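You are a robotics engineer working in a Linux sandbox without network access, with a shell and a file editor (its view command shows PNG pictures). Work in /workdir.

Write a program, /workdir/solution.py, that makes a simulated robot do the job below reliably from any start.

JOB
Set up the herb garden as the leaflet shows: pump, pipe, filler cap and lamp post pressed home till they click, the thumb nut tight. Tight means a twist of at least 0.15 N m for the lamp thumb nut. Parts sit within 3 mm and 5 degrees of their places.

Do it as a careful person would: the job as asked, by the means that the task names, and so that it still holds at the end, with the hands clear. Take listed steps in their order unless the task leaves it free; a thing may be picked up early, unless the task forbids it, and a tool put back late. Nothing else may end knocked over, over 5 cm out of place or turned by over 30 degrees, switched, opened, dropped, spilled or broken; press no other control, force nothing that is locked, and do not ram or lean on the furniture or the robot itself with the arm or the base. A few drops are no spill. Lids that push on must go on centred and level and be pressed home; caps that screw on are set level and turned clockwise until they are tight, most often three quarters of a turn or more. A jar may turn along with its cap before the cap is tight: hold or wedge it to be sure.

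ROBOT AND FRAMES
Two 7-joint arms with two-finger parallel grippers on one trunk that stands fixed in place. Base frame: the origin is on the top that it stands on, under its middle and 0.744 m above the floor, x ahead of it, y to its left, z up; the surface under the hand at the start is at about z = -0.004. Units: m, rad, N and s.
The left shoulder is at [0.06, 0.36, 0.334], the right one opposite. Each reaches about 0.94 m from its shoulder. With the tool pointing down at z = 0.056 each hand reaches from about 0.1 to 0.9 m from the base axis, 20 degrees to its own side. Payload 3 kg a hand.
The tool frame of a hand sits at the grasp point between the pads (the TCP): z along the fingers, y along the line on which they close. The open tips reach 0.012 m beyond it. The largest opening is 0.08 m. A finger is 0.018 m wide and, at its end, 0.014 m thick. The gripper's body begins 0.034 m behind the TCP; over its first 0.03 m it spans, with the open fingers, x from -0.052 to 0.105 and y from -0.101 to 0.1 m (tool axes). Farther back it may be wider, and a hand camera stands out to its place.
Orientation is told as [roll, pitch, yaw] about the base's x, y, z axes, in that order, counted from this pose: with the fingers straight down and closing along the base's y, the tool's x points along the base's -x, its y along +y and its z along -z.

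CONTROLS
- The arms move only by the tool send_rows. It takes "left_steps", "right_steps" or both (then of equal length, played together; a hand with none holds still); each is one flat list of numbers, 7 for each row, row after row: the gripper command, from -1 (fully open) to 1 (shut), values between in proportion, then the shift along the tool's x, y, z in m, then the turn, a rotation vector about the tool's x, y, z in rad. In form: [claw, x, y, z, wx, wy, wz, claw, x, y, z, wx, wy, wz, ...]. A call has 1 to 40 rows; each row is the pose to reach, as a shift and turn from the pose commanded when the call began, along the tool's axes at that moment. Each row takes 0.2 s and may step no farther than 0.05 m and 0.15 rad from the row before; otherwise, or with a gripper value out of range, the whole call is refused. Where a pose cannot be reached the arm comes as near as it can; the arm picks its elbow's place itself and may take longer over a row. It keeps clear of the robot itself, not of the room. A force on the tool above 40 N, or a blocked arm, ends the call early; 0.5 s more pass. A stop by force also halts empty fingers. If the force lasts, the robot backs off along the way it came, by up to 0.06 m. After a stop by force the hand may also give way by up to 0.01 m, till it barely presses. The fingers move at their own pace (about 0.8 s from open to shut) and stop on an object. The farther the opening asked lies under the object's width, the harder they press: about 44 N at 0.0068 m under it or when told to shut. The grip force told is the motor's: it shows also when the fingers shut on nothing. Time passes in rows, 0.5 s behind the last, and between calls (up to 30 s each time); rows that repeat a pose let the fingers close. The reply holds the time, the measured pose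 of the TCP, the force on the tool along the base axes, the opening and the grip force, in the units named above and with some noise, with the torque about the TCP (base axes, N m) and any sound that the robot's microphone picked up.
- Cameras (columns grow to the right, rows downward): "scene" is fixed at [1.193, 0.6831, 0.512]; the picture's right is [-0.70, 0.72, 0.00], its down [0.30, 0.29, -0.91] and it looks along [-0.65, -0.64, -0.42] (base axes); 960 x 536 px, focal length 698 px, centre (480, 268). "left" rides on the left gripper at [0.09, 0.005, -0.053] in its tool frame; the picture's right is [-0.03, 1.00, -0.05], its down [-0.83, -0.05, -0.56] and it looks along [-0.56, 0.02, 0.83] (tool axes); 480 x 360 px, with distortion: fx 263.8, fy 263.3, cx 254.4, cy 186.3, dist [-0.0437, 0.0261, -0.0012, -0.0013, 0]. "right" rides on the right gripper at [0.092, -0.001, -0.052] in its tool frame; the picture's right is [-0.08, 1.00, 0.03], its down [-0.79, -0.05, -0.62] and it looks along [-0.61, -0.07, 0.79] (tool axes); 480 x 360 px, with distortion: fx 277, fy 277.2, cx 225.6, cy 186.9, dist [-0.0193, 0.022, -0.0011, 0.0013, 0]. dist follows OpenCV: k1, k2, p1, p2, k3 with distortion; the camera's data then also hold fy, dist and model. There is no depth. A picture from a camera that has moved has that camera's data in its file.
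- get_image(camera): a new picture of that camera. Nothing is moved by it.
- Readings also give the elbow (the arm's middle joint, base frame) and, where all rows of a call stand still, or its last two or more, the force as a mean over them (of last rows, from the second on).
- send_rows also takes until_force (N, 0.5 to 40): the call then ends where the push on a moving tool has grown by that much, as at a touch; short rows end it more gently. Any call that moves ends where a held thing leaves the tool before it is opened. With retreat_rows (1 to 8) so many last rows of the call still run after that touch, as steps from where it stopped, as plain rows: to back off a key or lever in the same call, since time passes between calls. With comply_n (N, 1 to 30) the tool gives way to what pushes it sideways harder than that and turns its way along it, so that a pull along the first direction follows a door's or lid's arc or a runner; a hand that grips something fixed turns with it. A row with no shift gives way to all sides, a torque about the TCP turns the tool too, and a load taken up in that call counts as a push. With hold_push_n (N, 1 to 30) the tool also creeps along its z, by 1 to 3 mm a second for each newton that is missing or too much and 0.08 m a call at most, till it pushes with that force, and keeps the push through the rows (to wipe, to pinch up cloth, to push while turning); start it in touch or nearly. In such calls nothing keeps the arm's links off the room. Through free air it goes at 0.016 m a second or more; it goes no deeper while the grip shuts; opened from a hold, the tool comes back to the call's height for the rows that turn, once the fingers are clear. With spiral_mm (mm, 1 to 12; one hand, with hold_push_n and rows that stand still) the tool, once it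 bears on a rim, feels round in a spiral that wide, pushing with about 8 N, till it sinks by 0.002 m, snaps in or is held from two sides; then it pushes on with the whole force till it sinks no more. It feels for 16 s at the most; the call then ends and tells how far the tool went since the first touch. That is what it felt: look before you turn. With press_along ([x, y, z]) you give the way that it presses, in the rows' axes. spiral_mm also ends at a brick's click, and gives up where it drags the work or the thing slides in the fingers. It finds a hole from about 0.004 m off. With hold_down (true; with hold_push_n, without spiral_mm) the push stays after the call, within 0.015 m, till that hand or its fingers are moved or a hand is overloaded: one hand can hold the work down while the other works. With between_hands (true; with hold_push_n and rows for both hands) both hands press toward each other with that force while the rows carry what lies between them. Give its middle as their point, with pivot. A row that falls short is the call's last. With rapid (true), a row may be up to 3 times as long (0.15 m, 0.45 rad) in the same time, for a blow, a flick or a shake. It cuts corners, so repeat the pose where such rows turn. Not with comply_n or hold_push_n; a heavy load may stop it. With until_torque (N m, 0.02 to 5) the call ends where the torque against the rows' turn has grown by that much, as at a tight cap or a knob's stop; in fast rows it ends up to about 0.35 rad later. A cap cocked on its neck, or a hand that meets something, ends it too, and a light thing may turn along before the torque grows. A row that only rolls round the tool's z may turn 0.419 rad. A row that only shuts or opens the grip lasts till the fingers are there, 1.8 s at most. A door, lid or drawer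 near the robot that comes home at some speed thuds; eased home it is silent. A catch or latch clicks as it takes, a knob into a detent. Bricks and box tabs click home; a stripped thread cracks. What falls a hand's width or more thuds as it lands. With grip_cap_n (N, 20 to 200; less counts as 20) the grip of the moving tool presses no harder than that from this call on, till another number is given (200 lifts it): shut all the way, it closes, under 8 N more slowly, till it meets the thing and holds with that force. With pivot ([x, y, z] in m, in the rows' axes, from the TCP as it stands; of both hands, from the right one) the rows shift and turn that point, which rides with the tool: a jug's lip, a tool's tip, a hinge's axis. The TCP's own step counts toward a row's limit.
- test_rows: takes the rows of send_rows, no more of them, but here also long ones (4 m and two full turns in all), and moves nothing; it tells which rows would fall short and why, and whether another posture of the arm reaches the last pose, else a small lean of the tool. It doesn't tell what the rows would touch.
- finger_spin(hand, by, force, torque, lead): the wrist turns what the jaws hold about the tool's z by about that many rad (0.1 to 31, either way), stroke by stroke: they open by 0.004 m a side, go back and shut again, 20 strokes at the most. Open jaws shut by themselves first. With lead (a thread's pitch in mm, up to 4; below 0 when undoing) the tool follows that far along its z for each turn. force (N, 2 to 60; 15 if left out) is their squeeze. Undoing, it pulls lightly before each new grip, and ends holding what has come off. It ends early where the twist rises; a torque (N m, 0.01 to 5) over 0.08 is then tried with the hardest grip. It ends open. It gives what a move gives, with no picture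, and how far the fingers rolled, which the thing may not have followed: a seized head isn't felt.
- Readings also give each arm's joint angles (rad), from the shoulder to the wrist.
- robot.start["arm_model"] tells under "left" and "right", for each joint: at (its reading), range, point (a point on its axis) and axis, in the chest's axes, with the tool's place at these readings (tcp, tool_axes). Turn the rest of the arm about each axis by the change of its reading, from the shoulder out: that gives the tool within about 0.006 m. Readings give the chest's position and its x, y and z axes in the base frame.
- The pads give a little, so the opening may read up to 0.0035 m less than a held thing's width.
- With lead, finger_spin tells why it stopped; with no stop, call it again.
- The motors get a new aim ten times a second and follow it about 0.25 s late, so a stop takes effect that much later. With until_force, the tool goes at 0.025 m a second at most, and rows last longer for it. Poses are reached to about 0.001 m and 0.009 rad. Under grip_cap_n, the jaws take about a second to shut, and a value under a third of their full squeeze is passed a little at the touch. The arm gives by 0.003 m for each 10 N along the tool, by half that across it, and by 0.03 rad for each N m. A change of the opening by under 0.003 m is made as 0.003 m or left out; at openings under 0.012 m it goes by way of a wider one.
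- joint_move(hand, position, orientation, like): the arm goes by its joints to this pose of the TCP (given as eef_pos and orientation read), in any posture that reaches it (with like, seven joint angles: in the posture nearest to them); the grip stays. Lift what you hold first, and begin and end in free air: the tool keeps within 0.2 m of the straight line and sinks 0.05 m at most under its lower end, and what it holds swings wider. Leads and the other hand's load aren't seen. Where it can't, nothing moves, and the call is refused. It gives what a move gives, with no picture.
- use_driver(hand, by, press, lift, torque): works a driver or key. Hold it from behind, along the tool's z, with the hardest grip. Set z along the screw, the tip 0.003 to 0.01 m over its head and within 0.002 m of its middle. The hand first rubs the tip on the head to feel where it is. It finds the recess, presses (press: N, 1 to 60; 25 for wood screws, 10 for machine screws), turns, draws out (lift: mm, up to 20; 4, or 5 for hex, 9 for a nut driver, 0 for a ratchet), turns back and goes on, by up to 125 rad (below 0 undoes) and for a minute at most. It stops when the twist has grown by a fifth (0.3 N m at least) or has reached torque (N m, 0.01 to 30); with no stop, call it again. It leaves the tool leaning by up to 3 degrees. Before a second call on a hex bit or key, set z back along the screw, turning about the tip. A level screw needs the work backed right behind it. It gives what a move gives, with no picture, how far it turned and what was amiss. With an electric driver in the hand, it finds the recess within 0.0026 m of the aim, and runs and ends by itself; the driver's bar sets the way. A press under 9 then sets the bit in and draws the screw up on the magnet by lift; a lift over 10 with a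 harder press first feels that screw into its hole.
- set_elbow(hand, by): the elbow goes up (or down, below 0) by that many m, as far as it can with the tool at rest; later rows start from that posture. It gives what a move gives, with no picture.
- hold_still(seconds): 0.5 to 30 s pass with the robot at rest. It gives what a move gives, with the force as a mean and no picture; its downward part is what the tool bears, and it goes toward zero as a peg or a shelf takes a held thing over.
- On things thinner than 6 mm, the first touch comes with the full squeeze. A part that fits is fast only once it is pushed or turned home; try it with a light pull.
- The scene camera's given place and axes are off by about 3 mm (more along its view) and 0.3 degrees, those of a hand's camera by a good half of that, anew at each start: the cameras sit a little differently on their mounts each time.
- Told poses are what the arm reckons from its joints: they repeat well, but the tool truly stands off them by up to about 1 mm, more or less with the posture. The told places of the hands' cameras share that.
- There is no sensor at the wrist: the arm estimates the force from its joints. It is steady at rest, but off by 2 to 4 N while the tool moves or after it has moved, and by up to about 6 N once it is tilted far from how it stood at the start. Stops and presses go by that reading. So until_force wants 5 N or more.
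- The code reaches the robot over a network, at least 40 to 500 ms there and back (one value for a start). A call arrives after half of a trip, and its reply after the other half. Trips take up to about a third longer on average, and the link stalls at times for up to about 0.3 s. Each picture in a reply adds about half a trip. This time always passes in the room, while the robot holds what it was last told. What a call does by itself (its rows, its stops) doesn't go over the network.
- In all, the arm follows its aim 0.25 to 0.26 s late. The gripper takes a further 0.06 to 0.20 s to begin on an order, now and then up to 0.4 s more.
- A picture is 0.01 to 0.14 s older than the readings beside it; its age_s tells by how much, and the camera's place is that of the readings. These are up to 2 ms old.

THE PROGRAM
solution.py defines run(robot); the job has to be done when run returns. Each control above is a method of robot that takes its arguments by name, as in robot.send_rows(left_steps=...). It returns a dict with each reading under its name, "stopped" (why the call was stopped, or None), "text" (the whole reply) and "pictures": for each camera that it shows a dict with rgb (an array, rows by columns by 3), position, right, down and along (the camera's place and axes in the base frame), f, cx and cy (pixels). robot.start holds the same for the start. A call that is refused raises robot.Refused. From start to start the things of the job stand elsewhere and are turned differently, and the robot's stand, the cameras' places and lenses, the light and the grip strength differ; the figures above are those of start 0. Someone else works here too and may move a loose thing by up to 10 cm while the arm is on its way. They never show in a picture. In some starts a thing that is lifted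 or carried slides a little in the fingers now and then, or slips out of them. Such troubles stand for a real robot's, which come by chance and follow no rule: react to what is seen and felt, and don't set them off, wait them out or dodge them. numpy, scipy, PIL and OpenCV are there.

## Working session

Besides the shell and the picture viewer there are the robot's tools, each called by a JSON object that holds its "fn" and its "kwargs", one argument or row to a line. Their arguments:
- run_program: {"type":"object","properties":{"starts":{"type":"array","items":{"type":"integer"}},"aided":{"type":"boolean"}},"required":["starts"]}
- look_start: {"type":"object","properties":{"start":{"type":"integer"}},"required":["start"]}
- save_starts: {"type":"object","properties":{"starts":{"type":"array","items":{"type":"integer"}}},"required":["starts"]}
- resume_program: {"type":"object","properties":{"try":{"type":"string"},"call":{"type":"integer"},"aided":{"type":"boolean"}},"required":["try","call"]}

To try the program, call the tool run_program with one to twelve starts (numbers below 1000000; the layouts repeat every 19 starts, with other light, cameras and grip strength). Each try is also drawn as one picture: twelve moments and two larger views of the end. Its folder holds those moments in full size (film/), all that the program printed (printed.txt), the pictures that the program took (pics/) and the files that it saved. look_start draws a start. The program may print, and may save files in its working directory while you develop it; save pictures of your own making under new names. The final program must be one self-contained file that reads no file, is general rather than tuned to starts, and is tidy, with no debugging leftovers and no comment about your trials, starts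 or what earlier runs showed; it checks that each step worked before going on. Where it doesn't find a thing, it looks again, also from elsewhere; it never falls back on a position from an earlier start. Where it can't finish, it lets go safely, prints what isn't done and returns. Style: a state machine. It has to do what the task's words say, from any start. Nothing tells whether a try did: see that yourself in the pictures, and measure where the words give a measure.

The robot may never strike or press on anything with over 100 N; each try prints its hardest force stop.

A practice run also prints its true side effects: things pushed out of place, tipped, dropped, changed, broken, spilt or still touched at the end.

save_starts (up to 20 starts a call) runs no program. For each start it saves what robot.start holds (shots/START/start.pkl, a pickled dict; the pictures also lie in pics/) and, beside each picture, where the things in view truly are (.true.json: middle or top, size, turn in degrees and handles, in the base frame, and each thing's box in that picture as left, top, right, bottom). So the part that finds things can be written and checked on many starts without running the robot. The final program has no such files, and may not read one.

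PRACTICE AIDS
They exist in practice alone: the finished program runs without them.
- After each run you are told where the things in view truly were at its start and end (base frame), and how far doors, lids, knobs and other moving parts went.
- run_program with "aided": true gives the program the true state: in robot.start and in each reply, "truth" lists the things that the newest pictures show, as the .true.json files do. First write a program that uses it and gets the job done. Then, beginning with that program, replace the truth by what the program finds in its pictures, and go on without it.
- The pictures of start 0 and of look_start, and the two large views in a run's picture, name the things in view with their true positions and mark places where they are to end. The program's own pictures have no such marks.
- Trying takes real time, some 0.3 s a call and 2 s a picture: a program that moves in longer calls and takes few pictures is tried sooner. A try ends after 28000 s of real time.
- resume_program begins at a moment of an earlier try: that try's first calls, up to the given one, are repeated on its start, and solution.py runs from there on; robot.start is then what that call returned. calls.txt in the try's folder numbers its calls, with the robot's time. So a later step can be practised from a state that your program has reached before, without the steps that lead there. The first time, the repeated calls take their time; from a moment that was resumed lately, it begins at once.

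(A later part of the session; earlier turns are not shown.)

```bash
cd /workdir && cat src/e_arm.py src/f_grips.py
```

```text
# --------------------------------------------------------------------------
# One arm
# --------------------------------------------------------------------------

WIDE_OPEN = 0.08
TIPS = 12 * MM
AMPLE = 30 * MM
UPPER_ARM, FOREARM, WRIST_OFFSET, WRIST_TO_TOOL = 0.3266, 0.3928, 0.088, 0.21


class Trouble(Exception):
    """A step did not go as meant."""


def room(tool, opening, points, load=None, closing=False):
    """How far each piece of the hand, its load or the way of its closing fingers stays from the points."""
    half = opening / MM / 2
    inner = 0 if closing else half
    boxes = list(HAND_BOXES)
    for thick, end in ((15, TIPS / MM), (22, -6), (27, -15)):
        boxes += [((-10, inner, -36), (10, half + thick, end)), ((-10, -half - thick, -36), (10, -inner, end))]
    boxes = np.array(boxes) * MM
    if load:
        boxes = np.vstack([boxes, [[load.skin().min(0), load.skin().max(0)]]])
    local = tool.into(points[np.abs(points[:, :2] - tool.p[:2]).max(1) < 0.24]).astype(np.float32)
    gaps = np.full(len(boxes), AMPLE)
    for index, (low, high) in enumerate(boxes):
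        near = local[local[:, 2] < high[2] + AMPLE]
        gap = np.maximum(np.maximum(low - near, near - high), 0)
        if not load and high[2] == TIPS:
            gap[:, 2] *= 3  # the tips feel their way down, so they need less room below
        gaps[index] = math.sqrt((gap ** 2).sum(1).min(initial=AMPLE ** 2))
    return gaps


def eased(steps):
    """Shares of a way of so many full steps, with a gentle start and end."""
    count = int(steps) + 3
    speeds = np.minimum(np.minimum(np.arange(1, count + 1), np.arange(count, 0, -1)), 3)
    return np.cumsum(speeds) / speeds.sum()


class Arm:
    """Moves, grips and looks with one hand. Its load is a thing placed in the tool frame."""

    def __init__(self, robot, side):
        self.robot, self.side = robot, side
        self.sign = 1 if side == "left" else -1
        self.shoulder = np.array([0.06, 0.36 * self.sign, 0.334])
        self.home = Pose((0.44, 0.58 * self.sign, 0.31), downward(0))
        self.claw, self.load = -1.0, None
        self.snaps, self.clicks = 0, 0  # catches heard to take, and those less the ones heard to pop
        self.read(robot.start)
        self.aim, self.aim_trust = self.pose, 1
        self.mount = self.pose.inv() @ camera_pose(robot.start["pictures"][side])
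        self.mount_error, self.white = np.zeros(3), np.ones(3, np.float32)

    def read(self, reply):
        key = self.side + "_"
        axes = Rotation.from_euler("xyz", reply[key + "orientation"]).as_matrix() @ FINGERS_DOWN
        self.pose = Pose(reply[key + "eef_pos"], axes)
        self.width, self.squeeze = reply[key + "gripper_width"], reply[key + "grip_force"]
        self.force = np.array(reply[key + "contact_force"])
        heard = str(reply.get("heard"))
        self.snaps += heard.count("snap")
        self.clicks += heard.count("snap") - heard.count("pop")
        self.reading = reply
        return reply

    # Seeing

    def picture(self):
        return self.robot.get_image(camera=self.side)["pictures"][self.side]

    def view(self, picture):
        view = View(picture)
        tool = view.pose @ self.mount.inv()
        view.pose, view.white = tool @ self.mount.shifted(self.mount_error), self.white
        view.tool = tool
        view.blockers = [Thing("fingers", tool, 1, fingers_shape(self.width))]
        if self.load:
            view.blockers.append(self.load.at(tool @ self.load.pose))
        return view

    def look(self):
        return self.view(self.picture())

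    def calibrate(self, pictures):
        """Finds the camera's true place and its white from the open fingers in the pictures."""
        view = View({**pictures[0], "rgb": np.mean([picture["rgb"] for picture in pictures], 0)})
        view.pose = self.mount
        shape, fits = fingers_shape(WIDE_OPEN), []
        shape.solids = []
        for offset in sorted(itertools.product(np.linspace(-5, 5, 5) * MM, repeat=3), key=norm):
            fits.append(fit(Thing("fingers", Pose(offset), 1, shape), [view], [.003] * 3 + [0] * 4, 3 * MM))
            if len(fits) >= 7 and max(f.score for f in fits) > 0.72:
                break
        fingers = max(fits, key=lambda f: f.score)
        if fingers.score > 0.55:
            spots = fingers.out(np.vstack([points for _, points in shape.spots]))
            white = np.median(sample(view.rgb.astype(np.float32), view.project(spots)[None])[0], 0)
            self.mount_error, self.white = -fingers.pose.p, white / white.mean()

    # Reach

    def polar(self, tool):
        """Bearing, radius, height, lean (two numbers) and the wrist's twist from its middle."""
        x, y, _ = tool.p - self.shoulder
        bearing = math.atan2(y, x)
        axes = rot(-EZ * bearing) @ tool.R
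        lean = between(-EZ, axes[:, 2])
        twist = wrap(Pose(R=lean.T @ axes).yaw + self.sign * math.pi / 4)
        return np.r_[bearing, math.hypot(x, y), tool.p[2], rotvec(lean)[:2], twist]

    def from_polar(self, polar):
        bearing, radius, height, lean_x, lean_y, twist = polar
        turn = rot(EZ * bearing)
        place = self.shoulder * (1, 1, 0) + turn @ (radius, 0, height)
        return Pose(place, turn @ rot((lean_x, lean_y, 0)) @ downward(twist - self.sign * math.pi / 4))

    def forearm(self, tool):
        """The forearm with the elbow up: z from the wrist to the elbow, y to the side where it bulges."""
        flange, along = tool.back(WRIST_TO_TOOL).p, tool.R[:, 2]
        hinge = unit(np.cross(along, (flange - self.shoulder) * (1, 1, 0)))
        wrist = flange - WRIST_OFFSET * np.cross(hinge, along)
        stretch, inward = norm(self.shoulder - wrist), unit(self.shoulder - wrist)
        rise = math.acos(min((FOREARM ** 2 + stretch ** 2 - UPPER_ARM ** 2) / (2 * FOREARM * stretch), 1))
        side = unit(np.cross(EZ, inward))
        upward = rot(-side * rise) @ inward
        return Pose(wrist, np.c_[np.cross(side, upward), side, upward])

    def forearm_room(self, tool, points):
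        forearm = self.forearm(tool)
        x, y, z = forearm.into(points[points[:, 2] > forearm.p[2] - 0.1]).T
        radial, sideways = np.hypot(x, np.minimum(z, 0)) - 0.065, np.maximum(y - 0.135, -0.065 - y)
        return np.hypot(np.maximum(radial, 0), np.maximum(sideways, 0)).min(initial=AMPLE)

    def strain(self, tool, obstacles):
        """The cost of a pose that is near the arm's limits, near the other arm or tight for the forearm."""
        stretch, twist = norm(self.forearm(tool).p - self.shoulder), abs(self.polar(tool)[5])
        across, gap = -self.sign * tool.p[1], self.forearm_room(tool, obstacles)
        if not 0.16 < stretch < 0.712 or twist > 2.8 or across > 0.32 or gap < 5 * MM:
            return math.inf
        return (6 * ramp(stretch, 0.24, 0.16) ** 2 + 4 * ramp(stretch, 0.66, 0.712) ** 2
                + 3 * ramp(twist, 2.3, 2.8) ** 2 + 0.1 * twist + 2 * max(stretch - 0.4, 0)
                + 10 * ramp(across, 0.12, 0.32) + 10 * ramp(gap, AMPLE, 0))

    def reaches(self, *poses):
        start, end = self.polar(self.aim), self.polar(poses[0])
        way = [self.from_polar(start + share * (end - start)) for share in np.linspace(0.2, 1, 5)]
        reply = self.robot.test_rows(**self.rows(way + list(poses[1:])))
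        return "every row is in reach" in reply["text"]

    # Moving

    def rows(self, poses):
        numbers, turn = [], np.zeros(3)
        for pose in poses:
            step = self.aim.inv() @ pose
            short = rotvec(step.R)
            turn = min((short, short - 2 * math.pi * unit(short)), key=lambda way: norm(way - turn))
            numbers += [float(number) for number in (self.claw, *step.p, *turn)]
        return {self.side + "_steps": numbers}

    def send(self, poses, **options):
        """Plays rows and keeps track of the commanded pose, from which the next ones count."""
        reply = self.read(self.robot.send_rows(**self.rows(poses), **options))
        if reply["stopped"] or "hold_push_n" in options or norm(poses[-1].p - self.pose.p) > 3 * MM:
            self.aim, self.aim_trust = self.pose, 0
        elif poses[-1] is not self.aim:
            self.aim_trust = min(self.aim_trust + 1, 4)
            self.aim = poses[-1].towards(self.pose, 0 if "until_force" in options else 1 / self.aim_trust)
        if self.load and (self.width < 3 * MM or self.squeeze < 0.5):
            kind, self.load = self.load.kind, None
            raise Trouble(f"the {kind} has slipped out")
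        return reply

    def follow(self, poses):
        """Moves through free air."""
        for first in range(0, len(poses), 40):
            part = poses[first:first + 40]
            stopped = self.send(part, rapid=True)["stopped"]
            if stopped or norm(self.pose.p - part[-1].p) > 0.012:
                raise Trouble(f"the {self.side} hand fell short: {stopped or 'out of reach'}")

    def move(self, goal):
        """Goes straight to a pose."""
        steps = max(norm(goal.p - self.aim.p) / 0.04, self.aim.angle_to(goal) / 0.15)
        self.follow([self.aim.towards(goal, share) for share in eased(steps)])

    def rise(self, height):
        self.move(self.aim.shifted(EZ * height))

    def draw_back(self):
        """Leaves the work, toward the shoulder if the arm is too stretched for the straight way."""
        try:
            self.move(self.aim.shifted(EZ * 0.07) if self.load else self.aim.back(0.07))
        except Trouble:
            self.move(self.aim.shifted(0.04 * EZ + 0.04 * unit(self.shoulder - self.aim.p)))

    def travel(self, goal, obstacles):
        """Goes up, across at a height that is clear of the obstacles, and down to a pose."""
        self.lift_elbow()
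        start, end = self.polar(self.aim), self.polar(goal)
        up, over = start.copy(), end.copy()
        for height in max(start[2], end[2]) + np.arange(0, 0.4, 0.015):
            up[2] = over[2] = height
            way = map(self.from_polar, np.linspace(up, over, 2 * int(self.length(up, over)) + 2))
            if all(min(*room(tool, self.width, obstacles, self.load), self.forearm_room(tool, obstacles)) > 0.02
                   for tool in way):
                break
        legs = [(a, b) for a, b in ((start, up), (up, over), (over, end)) if self.length(a, b) > 0.01]
        self.follow([self.from_polar(a + share * (b - a)) for a, b in legs
                     for share in eased(self.length(a, b))] or [goal])

    def lift_elbow(self):
        highest = self.forearm(self.pose).out(EZ * FOREARM)[2]
        sag = float(highest - self.reading[self.side + "_elbow"][2])
        if sag > 0.03 and self.pose.R[2, 2] < -0.95:
            self.read(self.robot.set_elbow(hand=self.side, by=sag))
            self.aim_trust = 0

    def length(self, a, b):
        """The rows that it takes from one polar pose to another."""
        change = b - a
        way = norm((change[0] * max(a[1], b[1]), change[1], change[2]))
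        turn = norm((change[3], change[4], change[0] + change[5]))
        return max(way / 0.08, turn / 0.3) * (1.4 if self.load else 1)

    def feel(self, goal, step=4 * MM, force=6):
        """Goes straight toward a pose and tells whether it touched something on the way."""
        count = min(int(norm(goal.p - self.aim.p) / step) + 1, 40)
        way = [self.aim.towards(goal, (row + 1) / count) for row in range(count)]
        stopped = self.send(way, until_force=force)["stopped"]
        if stopped and "force" not in stopped:
            raise Trouble(f"the {self.side} hand was stopped: {stopped}")
        return bool(stopped)

    def press(self, force):
        """Pushes straight down with a force, and eases off again."""
        self.feel(self.pose.shifted(-EZ * (force / 2 + 10) * MM), 1 * MM, force)

    def bear_down(self, force):
        """Keeps pushing down with a force, feeling round a little, till it sinks no more."""
        down = [float(number) for number in -self.pose.R[2]]
        self.send([self.aim] * 5, hold_push_n=force, spiral_mm=1, press_along=down)
        self.relax()

    def relax(self):
        """Makes the measured pose the commanded one."""
        place, turn, joints = (self.reading[f"{self.side}_{key}"] for key in ("eef_pos", "orientation", "joint angles"))
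        self.aim, self.aim_trust = self.pose, 4
        try:
            self.read(self.robot.joint_move(hand=self.side, position=place, orientation=turn, like=joints))
        except self.robot.Refused:
            self.aim_trust = 0

    # Gripping

    def set_opening(self, opening):
        """Takes effect with the next move."""
        self.claw = 1 - 2 * min(opening, WIDE_OPEN) / WIDE_OPEN

    def shut(self, force, opening=0.0):
        self.set_opening(opening)
        self.send([self.aim] * 2, grip_cap_n=force)

    def screw(self, angle, torque):
        """Turns what is between the fingers, and tells whether the torque was reached."""
        self.load = None
        reply = self.read(self.robot.finger_spin(hand=self.side, by=angle, torque=torque,
                                                 lead=math.copysign(THREAD_PITCH, angle)))
        self.set_opening(self.width)
        self.relax()
        return "torque asked" in (reply["stopped"] or "")

    def let_go(self, extra=9 * MM):
        self.set_opening(self.width + extra)
        self.load = None
        self.send([self.aim] * 2)


# --------------------------------------------------------------------------
# Grips
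# --------------------------------------------------------------------------

Grip = collections.namedtuple("Grip", "pose width style cost")
Choice = collections.namedtuple("Choice", "cost arm grip tool opening use")

# From above: where the fingertips come (x, y, z), and the width across x and across y.
# None: it cannot be taken that way. A single width: it is round there.
TOP_HOLDS = {
    "pump": ((0, 0, PUMP_TOP + 0.3), 9.2), "pipe": ((0, 0, 29), 11.6),
    "deck": ((0, 17.3, 10), (None, 9.5)), "pot": ((0, 0, 43.6), 37.8),
    "plug": ((0, 0, 48.5), 25.8), "dome": ((0, 0, 17), 47.2),
    "cap": ((0, 0, 11.5), 34.2), "gauge": ((0, 0, 62.5), 24.4),
    "post": ((0, 0, SHOULDER + 1), (14.3, 12.2)), "lamp": ((0, -30, 3), (24.4, None)),
    "nut": ((0, 0, 3), 27.6),
}

# From the side: the heights at which the fingers may close, the best first, with the widths there.
SIDE_HOLDS = {
    "pump": [(17, (44.8, 36.8))],
    "pipe": [(6, 19.2), (30, 11.6)],
    "post": [(z, (22.4, 16.3)) for z in (90, 110, 70, 130, 50, 143, 30, 10, 158)] + [(178, (14.3, 12.2))],
}

PITCHES = (0, 0.25, -0.25, 0.5, -0.5)
GENTLE, FIRM = 20, 200
SQUEEZE = collections.defaultdict(lambda: FIRM, pot=GENTLE, dome=GENTLE, gauge=GENTLE)
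SPONGE_PINCH = 7 * MM
# How much the fingers open to let go. The sponge can cling to a pad till its pot strips it off.
RELEASE = collections.defaultdict(lambda: 6.5 * MM, plug=28 * MM)


def spins(width):
    """The turns about a part's z that the fingers may have, each with the width then."""
    if np.isscalar(width):
        return [(angle, width) for angle in np.arange(24) * math.pi / 12]
    return [(k * math.pi / 2, width[1 - k % 2]) for k in range(4) if width[1 - k % 2]]


def top_grips(part, pitches):
    tips, widths = TOP_HOLDS[part.kind]
    for (spin, width), pitch in itertools.product(spins(widths), pitches):
        if part.kind == "lamp" and math.sin(spin) > 0:
            continue  # its bar would blind the camera
        lift = TIPS * math.cos(pitch) + 9 * MM * abs(math.sin(pitch))
        place = np.array(tips) * part.size * MM + EZ * lift
        yield Grip(Pose(place, downward(spin, pitch)), width * part.size * MM, "top", 8 * abs(pitch))


def side_grips(part, pitches):
    """Grips on a lying part. With the camera toward its foot, the other hand can take its top."""
    scale, down = part.size * MM, -part.pose.R[2]
    across = unit(np.cross(EZ, down))
    for rank, (height, widths) in enumerate(SIDE_HOLDS.get(part.kind, ())):
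        closing, width, flat = across, widths, not np.isscalar(widths)
        if flat:
            closing, width = across.round(), widths[np.abs(across).argmax()]
        free_top = TOP_HOLDS[part.kind][0][2] - height > 20
        for sign, pitch in itertools.product((1, -1), pitches):
            for pose, cost in depths(part, EZ * height * scale, sign * closing, pitch, -4 * MM * flat):
                yield Grip(pose, width * scale, "side" if sign > 0 and free_top else "other", cost + rank / 2)
    length = part.shape.bounds[1, 2] * scale
    if length < 0.066:
        for sign, aside, pitch in itertools.product((1, -1), (0, -4 * MM, 4 * MM, -7 * MM, 7 * MM), pitches):
            for pose, cost in depths(part, EZ * length / 2 + aside * across, sign * EZ, pitch, -2 * MM):
                yield Grip(pose, length, "other", cost + 3 + abs(aside) / MM)


def depths(part, centre, closing, pitch, least):
    """A grip at several depths, with their costs. The tips come at least so far under its centre."""
    camera = unit(np.cross(closing, -part.pose.R[2]))
    centred = Pose(centre, np.c_[camera, closing, np.cross(camera, closing)] @ rot(EY * pitch))
    tips = TIPS * math.cos(pitch) + 9 * MM * abs(math.sin(pitch))
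    least += 6 * MM * abs(pitch)
    deepest = min(part.pose.out(centre)[2] - part.foot - 1 * MM, tips)
    for under in np.arange(deepest, least, -max(1 * MM, (deepest - least) / 10)):
        yield (centred.shifted(part.pose.R[2] * (tips - under)),
               8 * abs(pitch) + 20 * ramp(under - least, 8 * MM, 0) ** 2)


def lowest_of_hand(tool):
    boxes = np.array(HAND_BOXES) * MM * tool.R[2]
    return tool.p[2] + boxes.min(1).sum(1).min()


def crowding(tool, opening, obstacles, closing=False):
    """The cost of a pose that leaves the hand little room."""
    gaps = room(tool, opening, obstacles, closing=closing)
    if gaps.min() < 0.5 * MM or gaps[:len(HAND_BOXES)].min() < 2 * MM:
        return math.inf
    return 5 * (ramp(gaps, 8 * MM, 0) ** 2).sum()


def seated_poses(kind, seat):
    """All poses in which a part looks the same in its seat."""
    period = SYMMETRY.get(kind, math.pi / 12)
    return [seat @ Pose(R=rot(EZ * angle)) for angle in np.arange(0, 6.2, period)]
```

```bash
cd /workdir && sed -n 1,290p src/g_job.py
```

```text
# --------------------------------------------------------------------------
# The job
# --------------------------------------------------------------------------

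# The leaflet's steps: the part, what takes it, how high its foot comes in that, how deep
# it goes in, and how far short of that its catch or thread stops it (mm).
Step = collections.namedtuple("Step", "kind host foot depth catch")
STEPS = [
    Step("pump", "bay", 0, 11, 2.2),
    Step("pipe", "pump", PUMP_TOP, 9.4, 3),
    Step("deck", "tank", LEDGE, 20, 0),
    Step("pot", "pot hole", -38.9, 39.4, 0),
    Step("plug", "pot", 4.5, 45.5, 0),
    Step("dome", "pot", 41.2, 23, 0),
    Step("cap", "cap hole", -9, 9, 2.5),
    Step("gauge", "gauge hole", -56, 56, 0),
    Step("post", "socket", -35.1, 35.1, 2.5),
    Step("lamp", "post", SHOULDER, STUD_TOP - SHOULDER, 0),
    Step("nut", "lamp", COLLAR - 1.2, STUD_TOP - SHOULDER - COLLAR + 1.2, 7),
]
CLICKING = ("pump", "pipe", "cap", "post")

# Where each hand looks from to cover its half of the bench: x, y to its own side, pitch.
SURVEY_STOPS = [(0.45, 0.42, 0.45), (0.68, 0.42, 0.35), (0.68, 0.14, 0.35), (0.48, 0.12, 0.45),
                (0.42, 0.25, 0.75)]

PECKS = np.vstack([np.zeros(3), 1.2 * circle(6), 2.4 * circle(9)]) * MM  # where a seat is felt for

PATIENCE = 10  # how often a state may come up for one part
HOPELESS = 200  # the cost of a part that cannot be taken
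NUT_TORQUES = (0.25, 0.19)  # the second is for fingers that slip before the first


class State(enum.Enum):
    SURVEY = "survey"
    CHOOSE = "choose"
    APPROACH = "approach"
    GRASP = "grasp"
    HAND_OVER = "hand_over"
    SET_ASIDE = "set_aside"
    CARRY = "carry"
    INSERT = "insert"
    PRESS = "press"
    TIGHTEN = "tighten"
    CHECK = "check"
    RECOVER = "recover"
    FINISH = "finish"
    END = "end"


class Job:
    """The state machine. Each state is a method that returns the next state."""

    def __init__(self, robot):
        self.robot = robot
        self.arms = [Arm(robot, side) for side in SIDES]
        self.bench = Bench()
        self.todo = [step for step in STEPS for _ in range(KIT[step.kind])]
        self.state, self.done = State.SURVEY, []
        self.arm, self.part, self.host, self.choice = self.arms[0], None, None, None
        self.seated, self.purpose, self.surveys = None, None, 0
        self.visits, self.failures, self.cleared = collections.Counter(), [], []

    def run(self):
        while self.state is not State.END:
            self.visits[self.state] += 1
            if self.visits[self.state] > PATIENCE:
                self.state = State.FINISH
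            try:
                self.state = getattr(self, self.state.value)()
            except (Trouble, self.robot.Refused) as trouble:
                print(f"{self.state.value}: {trouble}")
                if self.choice:
                    self.failures.append(self.choice.tool)
                self.state = State.END if self.state is State.FINISH else State.RECOVER

    @property
    def step(self):
        return self.todo[0]

    @property
    def other(self):
        return self.arms[self.arm is self.arms[0]]

    def seat(self, host):
        axis = EZ if host.kind == "lamp" else host.pose.R[:, 2]  # the loose lamp droops on its post
        return Pose(host.pose.p + axis * self.step.foot * host.size * MM, self.bench.all("tank")[0].pose.R)

    def park(self, arm):
        if norm(arm.pose.p - arm.home.p) > 0.02:
            arm.travel(arm.home, self.bench.obstacles())

    def use(self, arm):
        self.arm = arm
        self.park(self.other)

    def resume(self):
        """The state in which to go on after a trouble."""
        holders = [arm for arm in self.arms if arm.load]
        if not holders:
            return State.CHOOSE
        self.use(holders[0])
        would_topple = self.part.kind == "post" and self.purpose is State.CARRY
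        return State.SET_ASIDE if self.visits[self.purpose] % 3 == 2 and not would_topple else self.purpose

    def shortfall(self):
        """How far the part in the fingers stands above its seat."""
        return self.arm.pose.p[2] - self.seated.p[2]

    def leave(self, pose):
        self.part.pose = pose
        self.bench.things.append(self.part)
        self.arm.rise(0.05)

    # States

    def survey(self):
        """Looks over the whole bench with both hands."""
        bench, views = self.bench, []
        for arm in self.arms:
            self.use(arm)
            if not arm.load:
                arm.set_opening(WIDE_OPEN)
            pictures = []
            for x, y, pitch in SURVEY_STOPS:
                yaw = arm.sign * (0, -0.7, 0.5, -1.3)[self.surveys % 4]
                arm.travel(Pose((x, y * arm.sign, 0.31), downward(yaw, pitch)), bench.obstacles())
                pictures.append(arm.picture())
            if not self.surveys:
                arm.calibrate(pictures)
            views += [arm.view(picture) for picture in pictures]
        self.surveys += 1
        plan = Plan(views, *WORK_AREA)
        if not bench.size:
            bench.measure(plan)
        if not bench.size:
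            raise Trouble("the tank and the deck are not to be seen")
        bench.doubt(views)
        bench.search(plan, [arm.load.kind for arm in self.arms if arm.load])
        if not len(bench.rims):
            bench.trace_trays(views)
        return self.resume()

    def choose(self):
        """Takes the easiest part of the step next; parts and seats are paired from right to left."""
        if not self.todo:
            return State.FINISH
        parts = sorted(self.bench.all(self.step.kind, False), key=lambda part: part.middle[1])
        parts = [part for part in parts if not part.doubted] or parts
        hosts = sorted((host for host in self.bench.all(self.step.host) if (self.step, host) not in self.done),
                       key=lambda host: host.pose.p[1])
        if not parts:
            raise Trouble(f"no {self.step.kind} is to be seen")
        costs = {pair: self.difficulty(*pair) for pair in zip(parts, hosts)}
        self.part, self.host = min(costs, key=costs.get)
        if min(costs.values()) == HOPELESS:
            self.part, self.host = self.blocker(self.part, self.host), None
        return State.APPROACH

    def approach(self):
        """Looks at the part from afar and from near, as it may have been moved."""
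        part, bench, views = self.part, self.bench, []
        for distance in (0.15, 0.05):
            choices = self.choices(part, self.host, self.choice if views else None)
            if not choices or views and choices[0].cost > self.choice.cost + 12:
                return State.CHOOSE
            self.choice = self.reachable(choices)
            unsure = part.kind in RESTS and not views  # how it lies is told best from above
            self.arm.set_opening(max(self.choice.opening, 0 if views else 0.06))
            self.arm.travel(self.lookout(part.middle) if unsure else self.choice.tool.back(distance),
                            bench.obstacles())
            views.append(self.arm.look())
            if not self.review(views[-1], part):
                return State.CHOOSE
            seen = bench.settle(part, views, bench.besides(part), 0.3 * MM if len(views) == 1 else 1 * MM)
            if unsure:
                seen = bench.likeliest_rest(seen, views, bench.besides(part))
            before, part.pose = part.pose, min(seated_poses(part.kind, seen.pose), key=part.pose.angle_to)
            if part.pose.angle_to(before) > 0.4:
                return State.CHOOSE
        return State.GRASP

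    def grasp(self):
        arm, part, grip = self.arm, self.part, self.choice.grip
        shallower = min(len(self.failures), 2) * MM * (grip.style == "top")  # to clear a flange
        tool = (part.pose @ grip.pose).back(shallower)
        arm.move(tool.back(0.035))
        if arm.feel(tool):
            short = norm(arm.pose.p - tool.p)
            if short > 5 * MM:
                raise Trouble(f"the fingers met something above the {part.kind}")
            arm.move(arm.pose.back(1 * MM))
        self.take(arm, part, grip)
        self.bench.things.remove(part)
        self.purpose = self.choice.use
        arm.rise(0.05)
        return self.purpose

    def hand_over(self):
        """One hand holds a part out by its side, and the other takes it by its top."""
        giver, taker = self.arm, self.other
        obstacles = self.bench.obstacles()
        grips = list(top_grips(giver.load, [0]))
        pitch = -math.acos((giver.load.pose @ grips[0].pose).R[2, 2].clip(-1, 1)) / 2
        meeting = Pose((0.52, 0.02 * taker.sign, 0.36), downward(-taker.sign * math.pi / 2, pitch))
        facing = Pose(R=downward(-giver.sign * math.pi / 2, pitch))
        offers = {grip: meeting @ (giver.load.pose @ grip.pose).inv() for grip in grips}
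        grip = min(offers, key=lambda grip: facing.angle_to(offers[grip]))
        giver.travel(offers[grip], obstacles)
        part = giver.load.at(giver.pose @ giver.load.pose)
        taker.set_opening(0.06)
        taker.travel((part.pose @ grip.pose).back(0.13), obstacles)
        views = []
        for distance, aside in ((0.09, 0.0), (0.04, 0.03)):
            taker.move(part.pose @ grip.pose @ Pose((aside, 0, -distance)))
            views.append(self.watch(taker, giver))
            part = fit(part, views, [.002, .002, .002, .01, .05, .01, 0], holder=giver.pose)
        if not believed(part.kind, part.score):
            raise Trouble(f"the {part.kind} is not where the fingers took it")
        taker.set_opening(grip.width + 0.016)
        taker.move((part.pose @ grip.pose).back(0.03))
        taker.feel(part.pose @ grip.pose)
        self.take(taker, part, grip)
        self.part.pose, self.purpose = Pose((*self.part.middle[:2], self.part.foot)), State.CARRY
        giver.let_go(0.02)
        giver.move(giver.pose.back(0.1))
        self.use(taker)
        return State.CARRY

    def set_aside(self):
        """Puts the part down where it can be taken better, or is out of the way."""
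        arm, tool = self.arm, self.aside_tool()
        arm.travel(tool.shifted(EZ * 0.02), self.bench.obstacles())
        arm.feel(tool.shifted(-EZ * (0.5 if self.part.kind == "plug" else 5) * MM), 1.5 * MM)
        pose = arm.pose @ arm.load.pose
        arm.let_go(RELEASE[self.part.kind])
        self.leave(pose)
        self.cleared.append(self.part)
        return State.CHOOSE

    def carry(self):
        """Brings the part over its seat, and measures both from two heights."""
        arm, step, bench = self.arm, self.step, self.bench
        obstacles = bench.obstacles()
        _, turn = self.best_seating(arm, arm.load, arm.width, self.host, obstacles)
        views = []
        for lift in (0.10, 0.015):
            tool = self.seating_tool(turn).shifted(EZ * (step.depth * bench.size * MM + lift))
            if step.kind == "deck" and not views:
                tool = tool.shifted(self.seat(self.host).R @ (0, -0.15, 0.08))  # to see past the deck
            if views and step.kind != "deck":
                arm.move(tool)
            else:
                arm.travel(tool, obstacles)
            views.append(arm.look())
            self.measure_load(views[-1])
            self.measure_host(views)
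        self.seated = self.seating_tool(turn)
        return State.INSERT

    def insert(self):
        """Lowers the part into its seat. Where it bears too early, it is lifted and tried a little aside."""
        arm, step = self.arm, self.step
        arm.move(self.seated.shifted(EZ * (step.depth * self.bench.size + 5) * MM))
        arm.clicks = -(step.kind in CLICKING)
        for aside in PECKS:
            seated, height = self.seated.shifted(aside), self.shortfall() + 3 * MM
            if aside.any():
                arm.rise(3 * MM)
                arm.move(seated.shifted(EZ * height))
            if any(self.lower(seated, force) for force in (6, 8, 11)[:2 if aside.any() else 3]):
                break
        else:
            raise Trouble(f"the {step.kind} did not go into its seat")
        if step.kind == "nut":
            return State.TIGHTEN
        return State.PRESS if arm.clicks < 0 else State.CHECK

    def press(self):
        """Presses the part home till it clicks."""
        arm, before = self.arm, self.arm.snaps
        for push, force in ((arm.press, 22), (arm.press, 30), (arm.bear_down, 30)):
            if arm.snaps == before:
                push(force)
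        if arm.snaps == before and self.shortfall() > 1 * MM:
            raise Trouble(f"the {self.step.kind} did not click")
        return State.CHECK

    def tighten(self):
        """Runs the nut down till it is tight on the lamp."""
```

```bash
cd /workdir && sed -n 291,540p src/g_job.py; cat dev/hooks.py dev/build.sh dev/sum.sh dev/log.sh dev/tr.sh
```

```text
        arm, slips, tight = self.arm, 0, False
        for _ in range(9):
            turns = max(self.shortfall() / MM / THREAD_PITCH, 0)
            if arm.screw(min(2 * math.pi * turns + 4, 25), NUT_TORQUES[int(slips > 2)]):
                tight = True
                break
            slips += self.shortfall() < -1 * MM
        if tight and self.shortfall() < 3 * MM:
            return State.CHECK
        raise Trouble("the nut did not come tight on the lamp")

    def check(self):
        """Lets go and sees that the part sits in its place, if need be from other sides."""
        arm, part, bench, seat = self.arm, self.part, self.bench, self.seat(self.host)
        load, drift = arm.load, (arm.pose.p - self.seated.p) * (1, 1, 0)
        arm.let_go(RELEASE[part.kind])
        if arm.clicks < 0 and load and self.visits[State.PRESS] < 3:
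            arm.shut(FIRM)
            arm.load = load
            return State.PRESS
        self.leave(seat)
        lean = 0.02 * (part.kind in ("post", "lamp"))
        part.fitted, aside = True, -math.copysign(0.9, arm.polar(arm.aim)[5])
        for turn, reach in ((0, 3 * MM), (aside, 4 * MM), (aside, 8 * MM)):
            if turn:
                arm.let_go(WIDE_OPEN)
                arm.travel(arm.aim.turned(rot(EZ * turn), seat.p).shifted(EZ * 0.05), bench.obstacles())
            seen = fit(part.at(seat.shifted(drift)), [arm.look()], [reach / 3, reach / 3, .0003, lean, lean, .02, 0],
                       reach, bench.besides(part), coloured=not lean)
            if believed(part.kind, seen.score):
                part.pose = seen.pose if lean else seat
                bench.note_openings(part)
                self.done.append((self.todo.pop(0), self.host))
                self.visits, self.failures, self.cleared = collections.Counter(), [], []
                return State.CHOOSE
        part.fitted, part.doubted = False, True
        raise Trouble(f"the {part.kind} does not sit in its place")

    def recover(self):
        """Draws the hands back, keeping what they hold, for a new look at the bench."""
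        for arm in sorted(self.arms, key=lambda arm: bool(arm.load)):
            arm.relax()
            if not arm.load:
                arm.let_go()
            if norm(arm.pose.p - arm.home.p) > 0.02:
                arm.draw_back()
        return State.SURVEY

    def finish(self):
        """Puts down what is still held, clears the hands and tells what is left undone."""
        if self.todo:
            print("Not done:", ", ".join(step.kind for step in self.todo))
        for arm in sorted(self.arms, key=lambda arm: bool(arm.load)):
            if arm.load:
                self.arm = arm
                self.set_aside()
            self.park(arm)
        return State.END

    def lower(self, seated, force):
        """Goes down gently past the mouth of the seat and onto its bottom, and tells whether it got there."""
        step = self.step
        beyond = 1 if step.kind == "plug" else 5
        for height, pace in np.array([(step.depth * self.bench.size - 6, 1.5), (7, 3), (-beyond, 1.5)]) * MM:
            if self.shortfall() > height + 1 * MM and self.arm.feel(seated.shifted(EZ * height), pace, force):
                break
        return self.shortfall() < (step.catch + 2.5) * MM

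    # Planning

    def choices(self, part, host, former=None, pitches=PITCHES, without=None):
        """The ways to pick a part up, the best first. With no host, it is only to be set aside."""
        obstacles = self.bench.obstacles(part, without)
        nearby = obstacles[np.abs(obstacles - part.middle)[:, :2].max(1) < 0.28]
        onward, found = {}, []
        for grip in (top_grips if part.pose.tilt < 0.6 else side_grips)(part, pitches):
            tool = part.pose @ grip.pose
            if lowest_of_hand(tool) < self.bench.table + TRAY_RIM or former and tool.angle_to(former.tool) > 0.6:
                continue
            crowd, opening = min((crowding(tool, grip.width + extra, nearby, True) + cost, grip.width + extra)
                                 for extra, cost in ((14 * MM, 0), (7 * MM, 1.5)))
            if crowd == math.inf:
                continue
            crowd += sum(12 * ramp(norm(tool.p - failed.p) / 0.03 + tool.angle_to(failed), 1, 0)
                         for failed in self.failures)
            for arm in [former.arm] if former else self.arms:
                cost, use = 15, State.SET_ASIDE
                if host and grip.style == "side":
                    cost, use = 0, State.HAND_OVER
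                elif host and grip.style == "top" and not (part.kind == "nut" and grip.cost):
                    key = arm.side, round(grip.pose.R[2, 0], 2), round(grip.pose.yaw, 2) * (part.kind in SYMMETRY)
                    if key not in onward:
                        onward[key] = self.best_seating(arm, part.at(grip.pose.inv()), grip.width, host, obstacles)
                    if onward[key][0] < 35:
                        cost, use = onward[key][0], State.CARRY
                cost += grip.cost + crowd + arm.strain(tool, obstacles)
                if cost < math.inf:
                    found.append(Choice(cost, arm, grip, tool, opening, use))
        return sorted(found, key=lambda choice: choice.cost)

    def difficulty(self, part, host, **limits):
        return min((choice.cost for choice in self.choices(part, host, **limits)), default=HOPELESS)

    def blocker(self, part, host):
        """The loose neighbour that is best taken out of the way of a part."""
        kinds = [step.kind for step in STEPS]
        nearest = cKDTree(part.skin()[:, :2])
        gaps = {thing: nearest.query(thing.skin()[:, :2])[0].min()
                for thing in self.bench.besides(part)
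                if thing.kind in kinds and not thing.fitted and thing not in self.cleared}
        costs = {thing: self.difficulty(thing, None) for thing in sorted(gaps, key=gaps.get)[:4] if gaps[thing] < 0.11}
        costs = {thing: cost + self.difficulty(part, host, without=thing) + 100 * gaps[thing]
                 for thing, cost in costs.items() if cost < HOPELESS}
        if not costs:
            raise Trouble(f"there is no way to take the {part.kind}")
        return min(costs, key=costs.get)

    def reachable(self, choices):
        for choice in choices:
            self.use(choice.arm)
            if choice.arm.reaches(choice.tool.back(0.15), choice.tool, choice.tool.shifted(EZ * 0.12)):
                return choice
        raise Trouble(f"the {self.part.kind} is out of reach")

    def lookout(self, point):
        """A pose near the chosen grip from which the camera looks straight down on a point."""
        arm, obstacles, costs = self.arm, self.bench.obstacles(), {}
        for yaw, height in itertools.product(np.arange(12) * math.pi / 6, (0.21, 0.27, 0.4)):
            axes = downward(yaw, 0.35)
            tool = Pose(point + EZ * height - axes @ arm.mount.p, axes)
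            if room(tool, WIDE_OPEN, obstacles).min() > 0.02:
                costs[tool] = arm.strain(tool, obstacles) + 50 * height + tool.angle_to(self.choice.tool)
        for tool in sorted(costs, key=costs.get):
            if costs[tool] < math.inf and arm.reaches(tool):
                return tool
        return self.choice.tool.back(0.15)

    def aside_tool(self):
        """Where to put the load down: on a tray, with room to take it again, else where it was."""
        arm, part, bench = self.arm, self.part, self.bench
        obstacles, options = bench.obstacles(), []
        nearest = cKDTree(obstacles[:, :2])
        for (x, y), yaw in itertools.product(bench.free_spots(nearest), np.arange(24) * math.pi / 12):
            there = resting(part.kind, part.pose.R, part.size, x, y, bench.table + TRAY_FLOOR, yaw)
            if nearest.query(there.skin()[:, :2])[0].min() > 4 * MM:
                tool, way = there.pose @ arm.load.pose.inv(), norm(there.middle - part.middle)
                cost = arm.strain(tool, obstacles) + 3 * way + 30 * ramp(way, 0.16, 0.08) * (not self.host)
                if cost < math.inf:
                    cost += 6 * ramp(nearest.query((x, y))[0], 0.07, 0.02)
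                    options.append((cost + crowding(tool, arm.width + RELEASE[part.kind] + 4 * MM, obstacles), tool, there))
        best, best_tool = math.inf, part.pose @ arm.load.pose.inv()
        for cost, tool, there in sorted(options, key=lambda option: option[0])[:40]:
            if best <= cost + 4:
                break
            cost += self.difficulty(there, self.host, pitches=[0]) if self.host else 0
            if cost < best:
                best, best_tool = cost, tool
        return best_tool

    def best_seating(self, arm, load, width, host, obstacles):
        """The cost of seating a load, and the part's best turn against its seat."""
        seat, tank = self.seat(host), self.bench.all("tank")[0]
        options = []
        for turn in seated_poses(load.kind, Pose()):
            tool = seat @ turn @ load.pose.inv()
            cost = arm.strain(tool, obstacles)
            if cost < math.inf:
                cost += crowding(tool, width + RELEASE[load.kind] - 1 * MM, obstacles)
            if load.kind in ("pump", "pipe"):
                cost += 1 + tool.R[:, 0] @ tank.pose.R[:, 1]  # the tank's wall hides the seat
            options.append((cost, turn))
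        return min(options, key=lambda option: option[0])

    def seating_tool(self, turn):
        return self.seat(self.host) @ turn @ self.arm.load.pose.inv()

    # Measuring

    def review(self, view, wanted):
        """Brings the bench up to date with a view. Tells whether the wanted thing is where it was."""
        before = wanted.middle
        self.bench.doubt([view])
        if any(thing.doubted and norm(thing.middle - before) < 0.2 for thing in self.bench.things):
            self.bench.search(Plan([view], before[:2] - 0.24, before[:2] + 0.24))
        if wanted.doubted:
            raise Trouble(f"the {wanted.kind} is gone")
        return norm(wanted.middle - before) < 5 * MM

    def take(self, arm, part, grip):
        """Closes the fingers, which centre and square the part, and notes it as the arm's load."""
        if part.kind == "plug":
            arm.shut(GENTLE, grip.width - SPONGE_PINCH)
        else:
            arm.shut(SQUEEZE[part.kind])
            if arm.width > grip.width:
                arm.shut(SQUEEZE[part.kind])
            if not -3.5 * MM < arm.width - grip.width < 0.8 * MM:
                raise Trouble(f"the fingers did not close on the {part.kind}")
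        held = arm.pose.inv() @ part.pose
        fingers = held @ grip.pose
        arm.load = part.at(held.turned(between(fingers.R[:, 1], EY), fingers.p).shifted(-fingers.p * EY))

    def watch(self, watcher, holder):
        view = watcher.look()
        view.blockers += [Thing("hand", holder.pose, 1),
                          Thing("fingers", holder.pose, 1, fingers_shape(holder.width))]
        return view

    def measure_load(self, view):
        """Sees how the part lies in the fingers, where it may have slid."""
        arm = self.arm
        load = view.blockers.pop()
        spin = 0.05 if load.kind == "pump" else 0.001
        seen = fit(load, [view], [.0001, .0002, .0003, 0, 0, spin, 0], 1.5 * MM, holder=view.tool)
        swings = [0] if load.kind == "nut" else [0, .05]  # the knurl is too vague to tell a swing
        slides = [fit(load, [view], [across, .0002, .005, 0, swing, spin, 0], 8 * MM, holder=view.tool)
                  for swing in swings for across in (.0001, .002)]
        for slid in slides:
            if slid.score > seen.score + 0.12 + min(2 * slid.pose.angle_to(load.pose), 0.08):
                seen = slid
        view.blockers.append(seen)
        if max(thing.score for thing in (seen, *slides)) < 0.18:
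            raise Trouble(f"the {seen.kind} is not in the fingers as it was")
        arm.load = seen.at(view.tool.inv() @ seen.pose)

    def measure_host(self, views):
        """Finds the garden as a whole, and then the very thing that takes the part."""
        bench, host, tank = self.bench, self.host, self.bench.all("tank")[0]
        lean = 0.01 * (host.kind in ("post", "lamp"))
        pieces = [] if lean else [tank] if host.kind == "socket" else [*bench.all("deck", True), tank]
        for piece in pieces:
            height = 0 if bench.all("pot", True) else 0.0005  # the pots hide the holes that tell it
            seen = self.locate(piece, views, [.003, .003, height, 0, 0, .02, 0])
            if believed(piece.kind, seen.score):
                bench.move(tank, seen.pose @ piece.pose.inv() @ tank.pose)
                break
        seen = self.locate(host, views, [.001, .001, 0, lean, lean, .01, 0])
        if not believed(host.kind, seen.score):
            raise Trouble(f"the {host.kind} is not where it was")
        bench.move(host, seen.pose)

    def locate(self, thing, views, spread):
        near, far = (fit(thing, views, spread, reach, self.bench.besides(thing)) for reach in (2 * MM, 5 * MM))
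        return far if far.score > near.score + 0.02 else near


def run(robot):
    Job(robot).run()


# ======================= development hooks (not in the final file) =======================
import sys as _sys, types as _types, pickle as _pickle, os as _os, time as _time, json as _json, traceback as _tb
_G=globals()
class _P(_pickle.Pickler):
    def persistent_id(s,o):
        if isinstance(o,_Robot): return ('robot',)
        if isinstance(o,Shape):
            for k,v in SHAPES.items():
                if v is o: return ('shape',k)
        if isinstance(o,Step): return ('step',o.kind)
        if isinstance(o,State): return ('state',o.value)
        if isinstance(o,type) and _G.get(o.__name__) is o: return ('cls',o.__name__)
class _U(_pickle.Unpickler):
    def persistent_load(s,i):
        return {'robot':lambda:s.robot,'shape':lambda:SHAPES[i[1]],'step':lambda:[t for t in STEPS if t.kind==i[1]][0],'state':lambda:State(i[1]),'cls':lambda:_G[i[1]]}[i[0]]()
_L=[None,0]
def _log(*a):
    if _L[0]: print(*a,file=_L[0],flush=True)
def _f(v,k=1,d=1): return '('+','.join(f'{x*k:.{d}f}' for x in v)+')'
class _Robot:
    def __init__(s,r): s._r=r; s.start=r.start; s.Refused=r.Refused; s.n=0; s.clock=r.start.get('clock',0); s.truth=None
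    def __getattr__(s,name):
        fn=getattr(s._r,name)
        def call(**kw):
            s.n+=1; r=fn(**kw); s.clock=r.get('clock',s.clock); s.truth=r.get('truth',s.truth)
            if name=='get_image':
                _log(f'  {s.n} look',kw['camera'])
                if 'truth' in r: print(_json.dumps([s.n,r['truth']],default=str),file=open('truth.jsonl','a'))
                return r
            side=kw.get('hand') or ('left' if 'left_steps' in kw else 'right')
            opt={k:v for k,v in kw.items() if not k.endswith('steps') and k not in('rapid','press_along','hand','position','orientation','like')}
            extra=[l for l in r['text'].split('\n') if not l.startswith(('clock','left_','right_','chest','left joints','right joints','truth','stops so far'))]
            if name=='test_rows':
                if 'every row' not in r['text']: _log(f'  {s.n} test',r['text'][:160])
                return r
            _log(f"  {s.n} t{s.clock:.0f} {side[0].upper()}{'' if name=='send_rows' else name} n{len(kw.get(side+'_steps',[]))//7} {opt or ''} p{_f(r[side+'_eef_pos'],1e3)} F{_f(r[side+'_contact_force'],1,0)} w{r[side+'_gripper_width']*1e3:.1f} g{r[side+'_grip_force']:.2g}",*(['>>']+extra if extra else []))
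            return r
        return call
def _overlay(thing,views,others,name):
    ims=[]
    for v in views[-2:]:
        im=cv2.resize(v.rgb,None,fx=2,fy=2,interpolation=cv2.INTER_CUBIC)
        for q in v.edges_of(thing,others)[1]: cv2.circle(im,tuple(np.round(((q+.5)*2-.5)*4).astype(int).tolist()),4,(255,0,255),-1,cv2.LINE_AA,2)
        cv2.putText(im,f'{name} {thing.score:.2f}',(5,25),0,.8,(0,255,0),2); ims.append(im)
    cv2.imwrite(f'ov/{name}.jpg',ims[-1][...,::-1])
def _hook(robot):
    fit0=fit
    def fit_(thing,views,spread,reach=6*MM,others=(),holder=None,**kw):
        r=fit0(thing,views,spread,reach,others,holder,**kw)
        st=[f.name for f in _tb.extract_stack()]
        if not {'search','measure','calibrate','doubt','likeliest_rest'}&set(st) and not (st[-2]=='measure_load' and reach>7*MM and r.score<_L[1]+.12):
            if reach<7*MM: _L[1]=r.score
            fr=holder or Pose(thing.pose.p if thing.fitted else thing.middle); ch=r.pose@thing.pose.inv()
            _log(f'    fit {st[-2].replace("<genexpr>","host")} {thing.kind} s{r.score:.2f} d{_f((ch.out(fr.p)-fr.p)@fr.R,1e3)} a{_f(rotvec(ch.R)@fr.R,57.3)} -> p{_f(r.pose.p,1e3)} tilt{r.pose.tilt*57.3:.1f}')
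            _overlay(r,views,others,f'{robot.n:04d}_{thing.kind}'+('b' if reach>7*MM else ''))
        return r
    _G['fit']=fit_
def run(robot):
    robot=_Robot(robot); _L[0]=open('log.txt','w'); _os.makedirs('ov',exist_ok=True); _os.makedirs('st',exist_ok=True); _hook(robot)
    cfg=_json.load(open('/workdir/dev/cfg.json'))
    if robot.clock>0:
        u=_U(open(cfg['resume'],'rb')); u.robot=robot; job=u.load(); robot.n=int(_os.path.basename(cfg['resume'])[:4])
        for a in job.arms: a.__dict__.setdefault('snaps',0); a.__dict__.setdefault('clicks',0); a.read({**robot.start,'heard':None})
        job.__dict__.setdefault('failures',[]); job.__dict__.setdefault('cleared',[])
    else: job=Job(robot)
    t0=_time.time()
    for s in State:
        if hasattr(job,s.value):
            def wrap_(s=s,fn=getattr(Job,s.value)):
                def go(job):
                    kind=job.step.kind if job.todo else '-'
                    if s is State.CHOOSE and kind==cfg.get('stop'): return State.END
                    if s is State.RECOVER and cfg.get('halt'):
                        cfg['halt']-=1
                        if not cfg['halt']: return State.END
                    _P(open(f'st/{robot.n:04d}_{s.value}_{kind}.pkl','wb')).dump(job)
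                    _log(f'{s.value.upper()} {kind} call {robot.n} t{robot.clock:.0f} wall{_time.time()-t0:.0f}')
                    if s is State.GRASP:
                        c=job.choice; tool=job.part.pose@c.grip.pose; _log(f'    choice {c.arm.side} cost{c.cost:.1f} {c.use.value} w{c.grip.width*1e3:.1f} open{c.opening*1e3:.0f} gc{c.grip.cost:.1f} tool{_f(tool.p,1e3)} polar{_f(c.arm.polar(tool),1,2)}')
                    if s is State.INSERT: _log(f'    seated{_f(job.seated.p,1e3)} polar{_f(job.arm.polar(job.seated),1,2)} seat{_f(job.seat(job.host).p,1e3)}')
                    try: nxt=fn(job)
                    except (Trouble,robot.Refused) as e: _log('!! TROUBLE',e); raise
                    if s is State.SURVEY: _log(f'    size {job.bench.size:.3f} table {job.bench.table*1e3:.1f} missing {dict(job.bench.missing())}',*[_f(a.mount_error,1e3) for a in job.arms])
                    return nxt
                return go
            setattr(Job,s.value,wrap_())
    job.run()
    _P(open(f'st/{robot.n:04d}_end.pkl','wb')).dump(job)
#!/bin/bash
# usage: dev/build.sh '{"stop":"pot","halt":1,"resume":"..."}'  |  dev/build.sh final
cd /workdir
if [ "$1" = final ]; then cat src/*.py > solution.py; else echo "${1:-{\}}" > dev/cfg.json; cat src/*.py dev/hooks.py > solution.py; fi
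python3 -c "import solution" && wc -l solution.py; rm -rf __pycache__
#!/bin/bash
# dev/sum.sh 025 : one block per try
for d in /workdir/runs/$1_start*; do f=$d/log.txt; echo "== $(basename $d) $(grep -E '^[A-Z]' $f | tail -1) | spirals $(grep -c spiral_mm $f) aside $(grep -c ^SET_ASIDE $f) elbow $(grep -c set_elbow $f) snaps $(grep -c 'heard: snap' $f)"; awk '/^[A-Z]/{st=$1" "$2" "$4} /^!!/{print "   ",st,$0} /heard: [^s]/{print "   ",st,$0} /missing \{./{print "   ",st,$0}' $f | cut -c1-200 | head -${2:-8}; done
#!/bin/bash
# dev/log.sh RUN from-regex [to-regex]
awk -v a="$2" -v b="${3:-ZZZZ}" '$0~a{on=1} on&&$0~b{exit} on' /workdir/runs/$1/log.txt | grep -v ' look ' | sed -e 's/; the commanded pose.*//' -e 's/the force on the tool changed by as much as was asked/touch/' -e "s/'//g" -e 's/ (\(left\|right\) hand)//' -e 's/the \(left\|right\) tool went since the first touch/went/' -e 's/-0\.0\([,)]\)/0\1/g' -e 's/\([(,]\)0\.0\([,)]\)/\10\2/g' -e 's/\([(,]\)0\.0\([,)]\)/\10\2/g' -e 's/ tilt0.0//' -e 's/measure_//' -e 's/until_force/uf/'
#!/bin/bash
# dev/tr.sh RUN n lines : the lines before the n-th trouble
/workdir/dev/log.sh $1 '^' | grep -m${2:-1} -B${3:-10} '^!!' | tail -$((${3:-10}+1)) | cut -c1-200
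```

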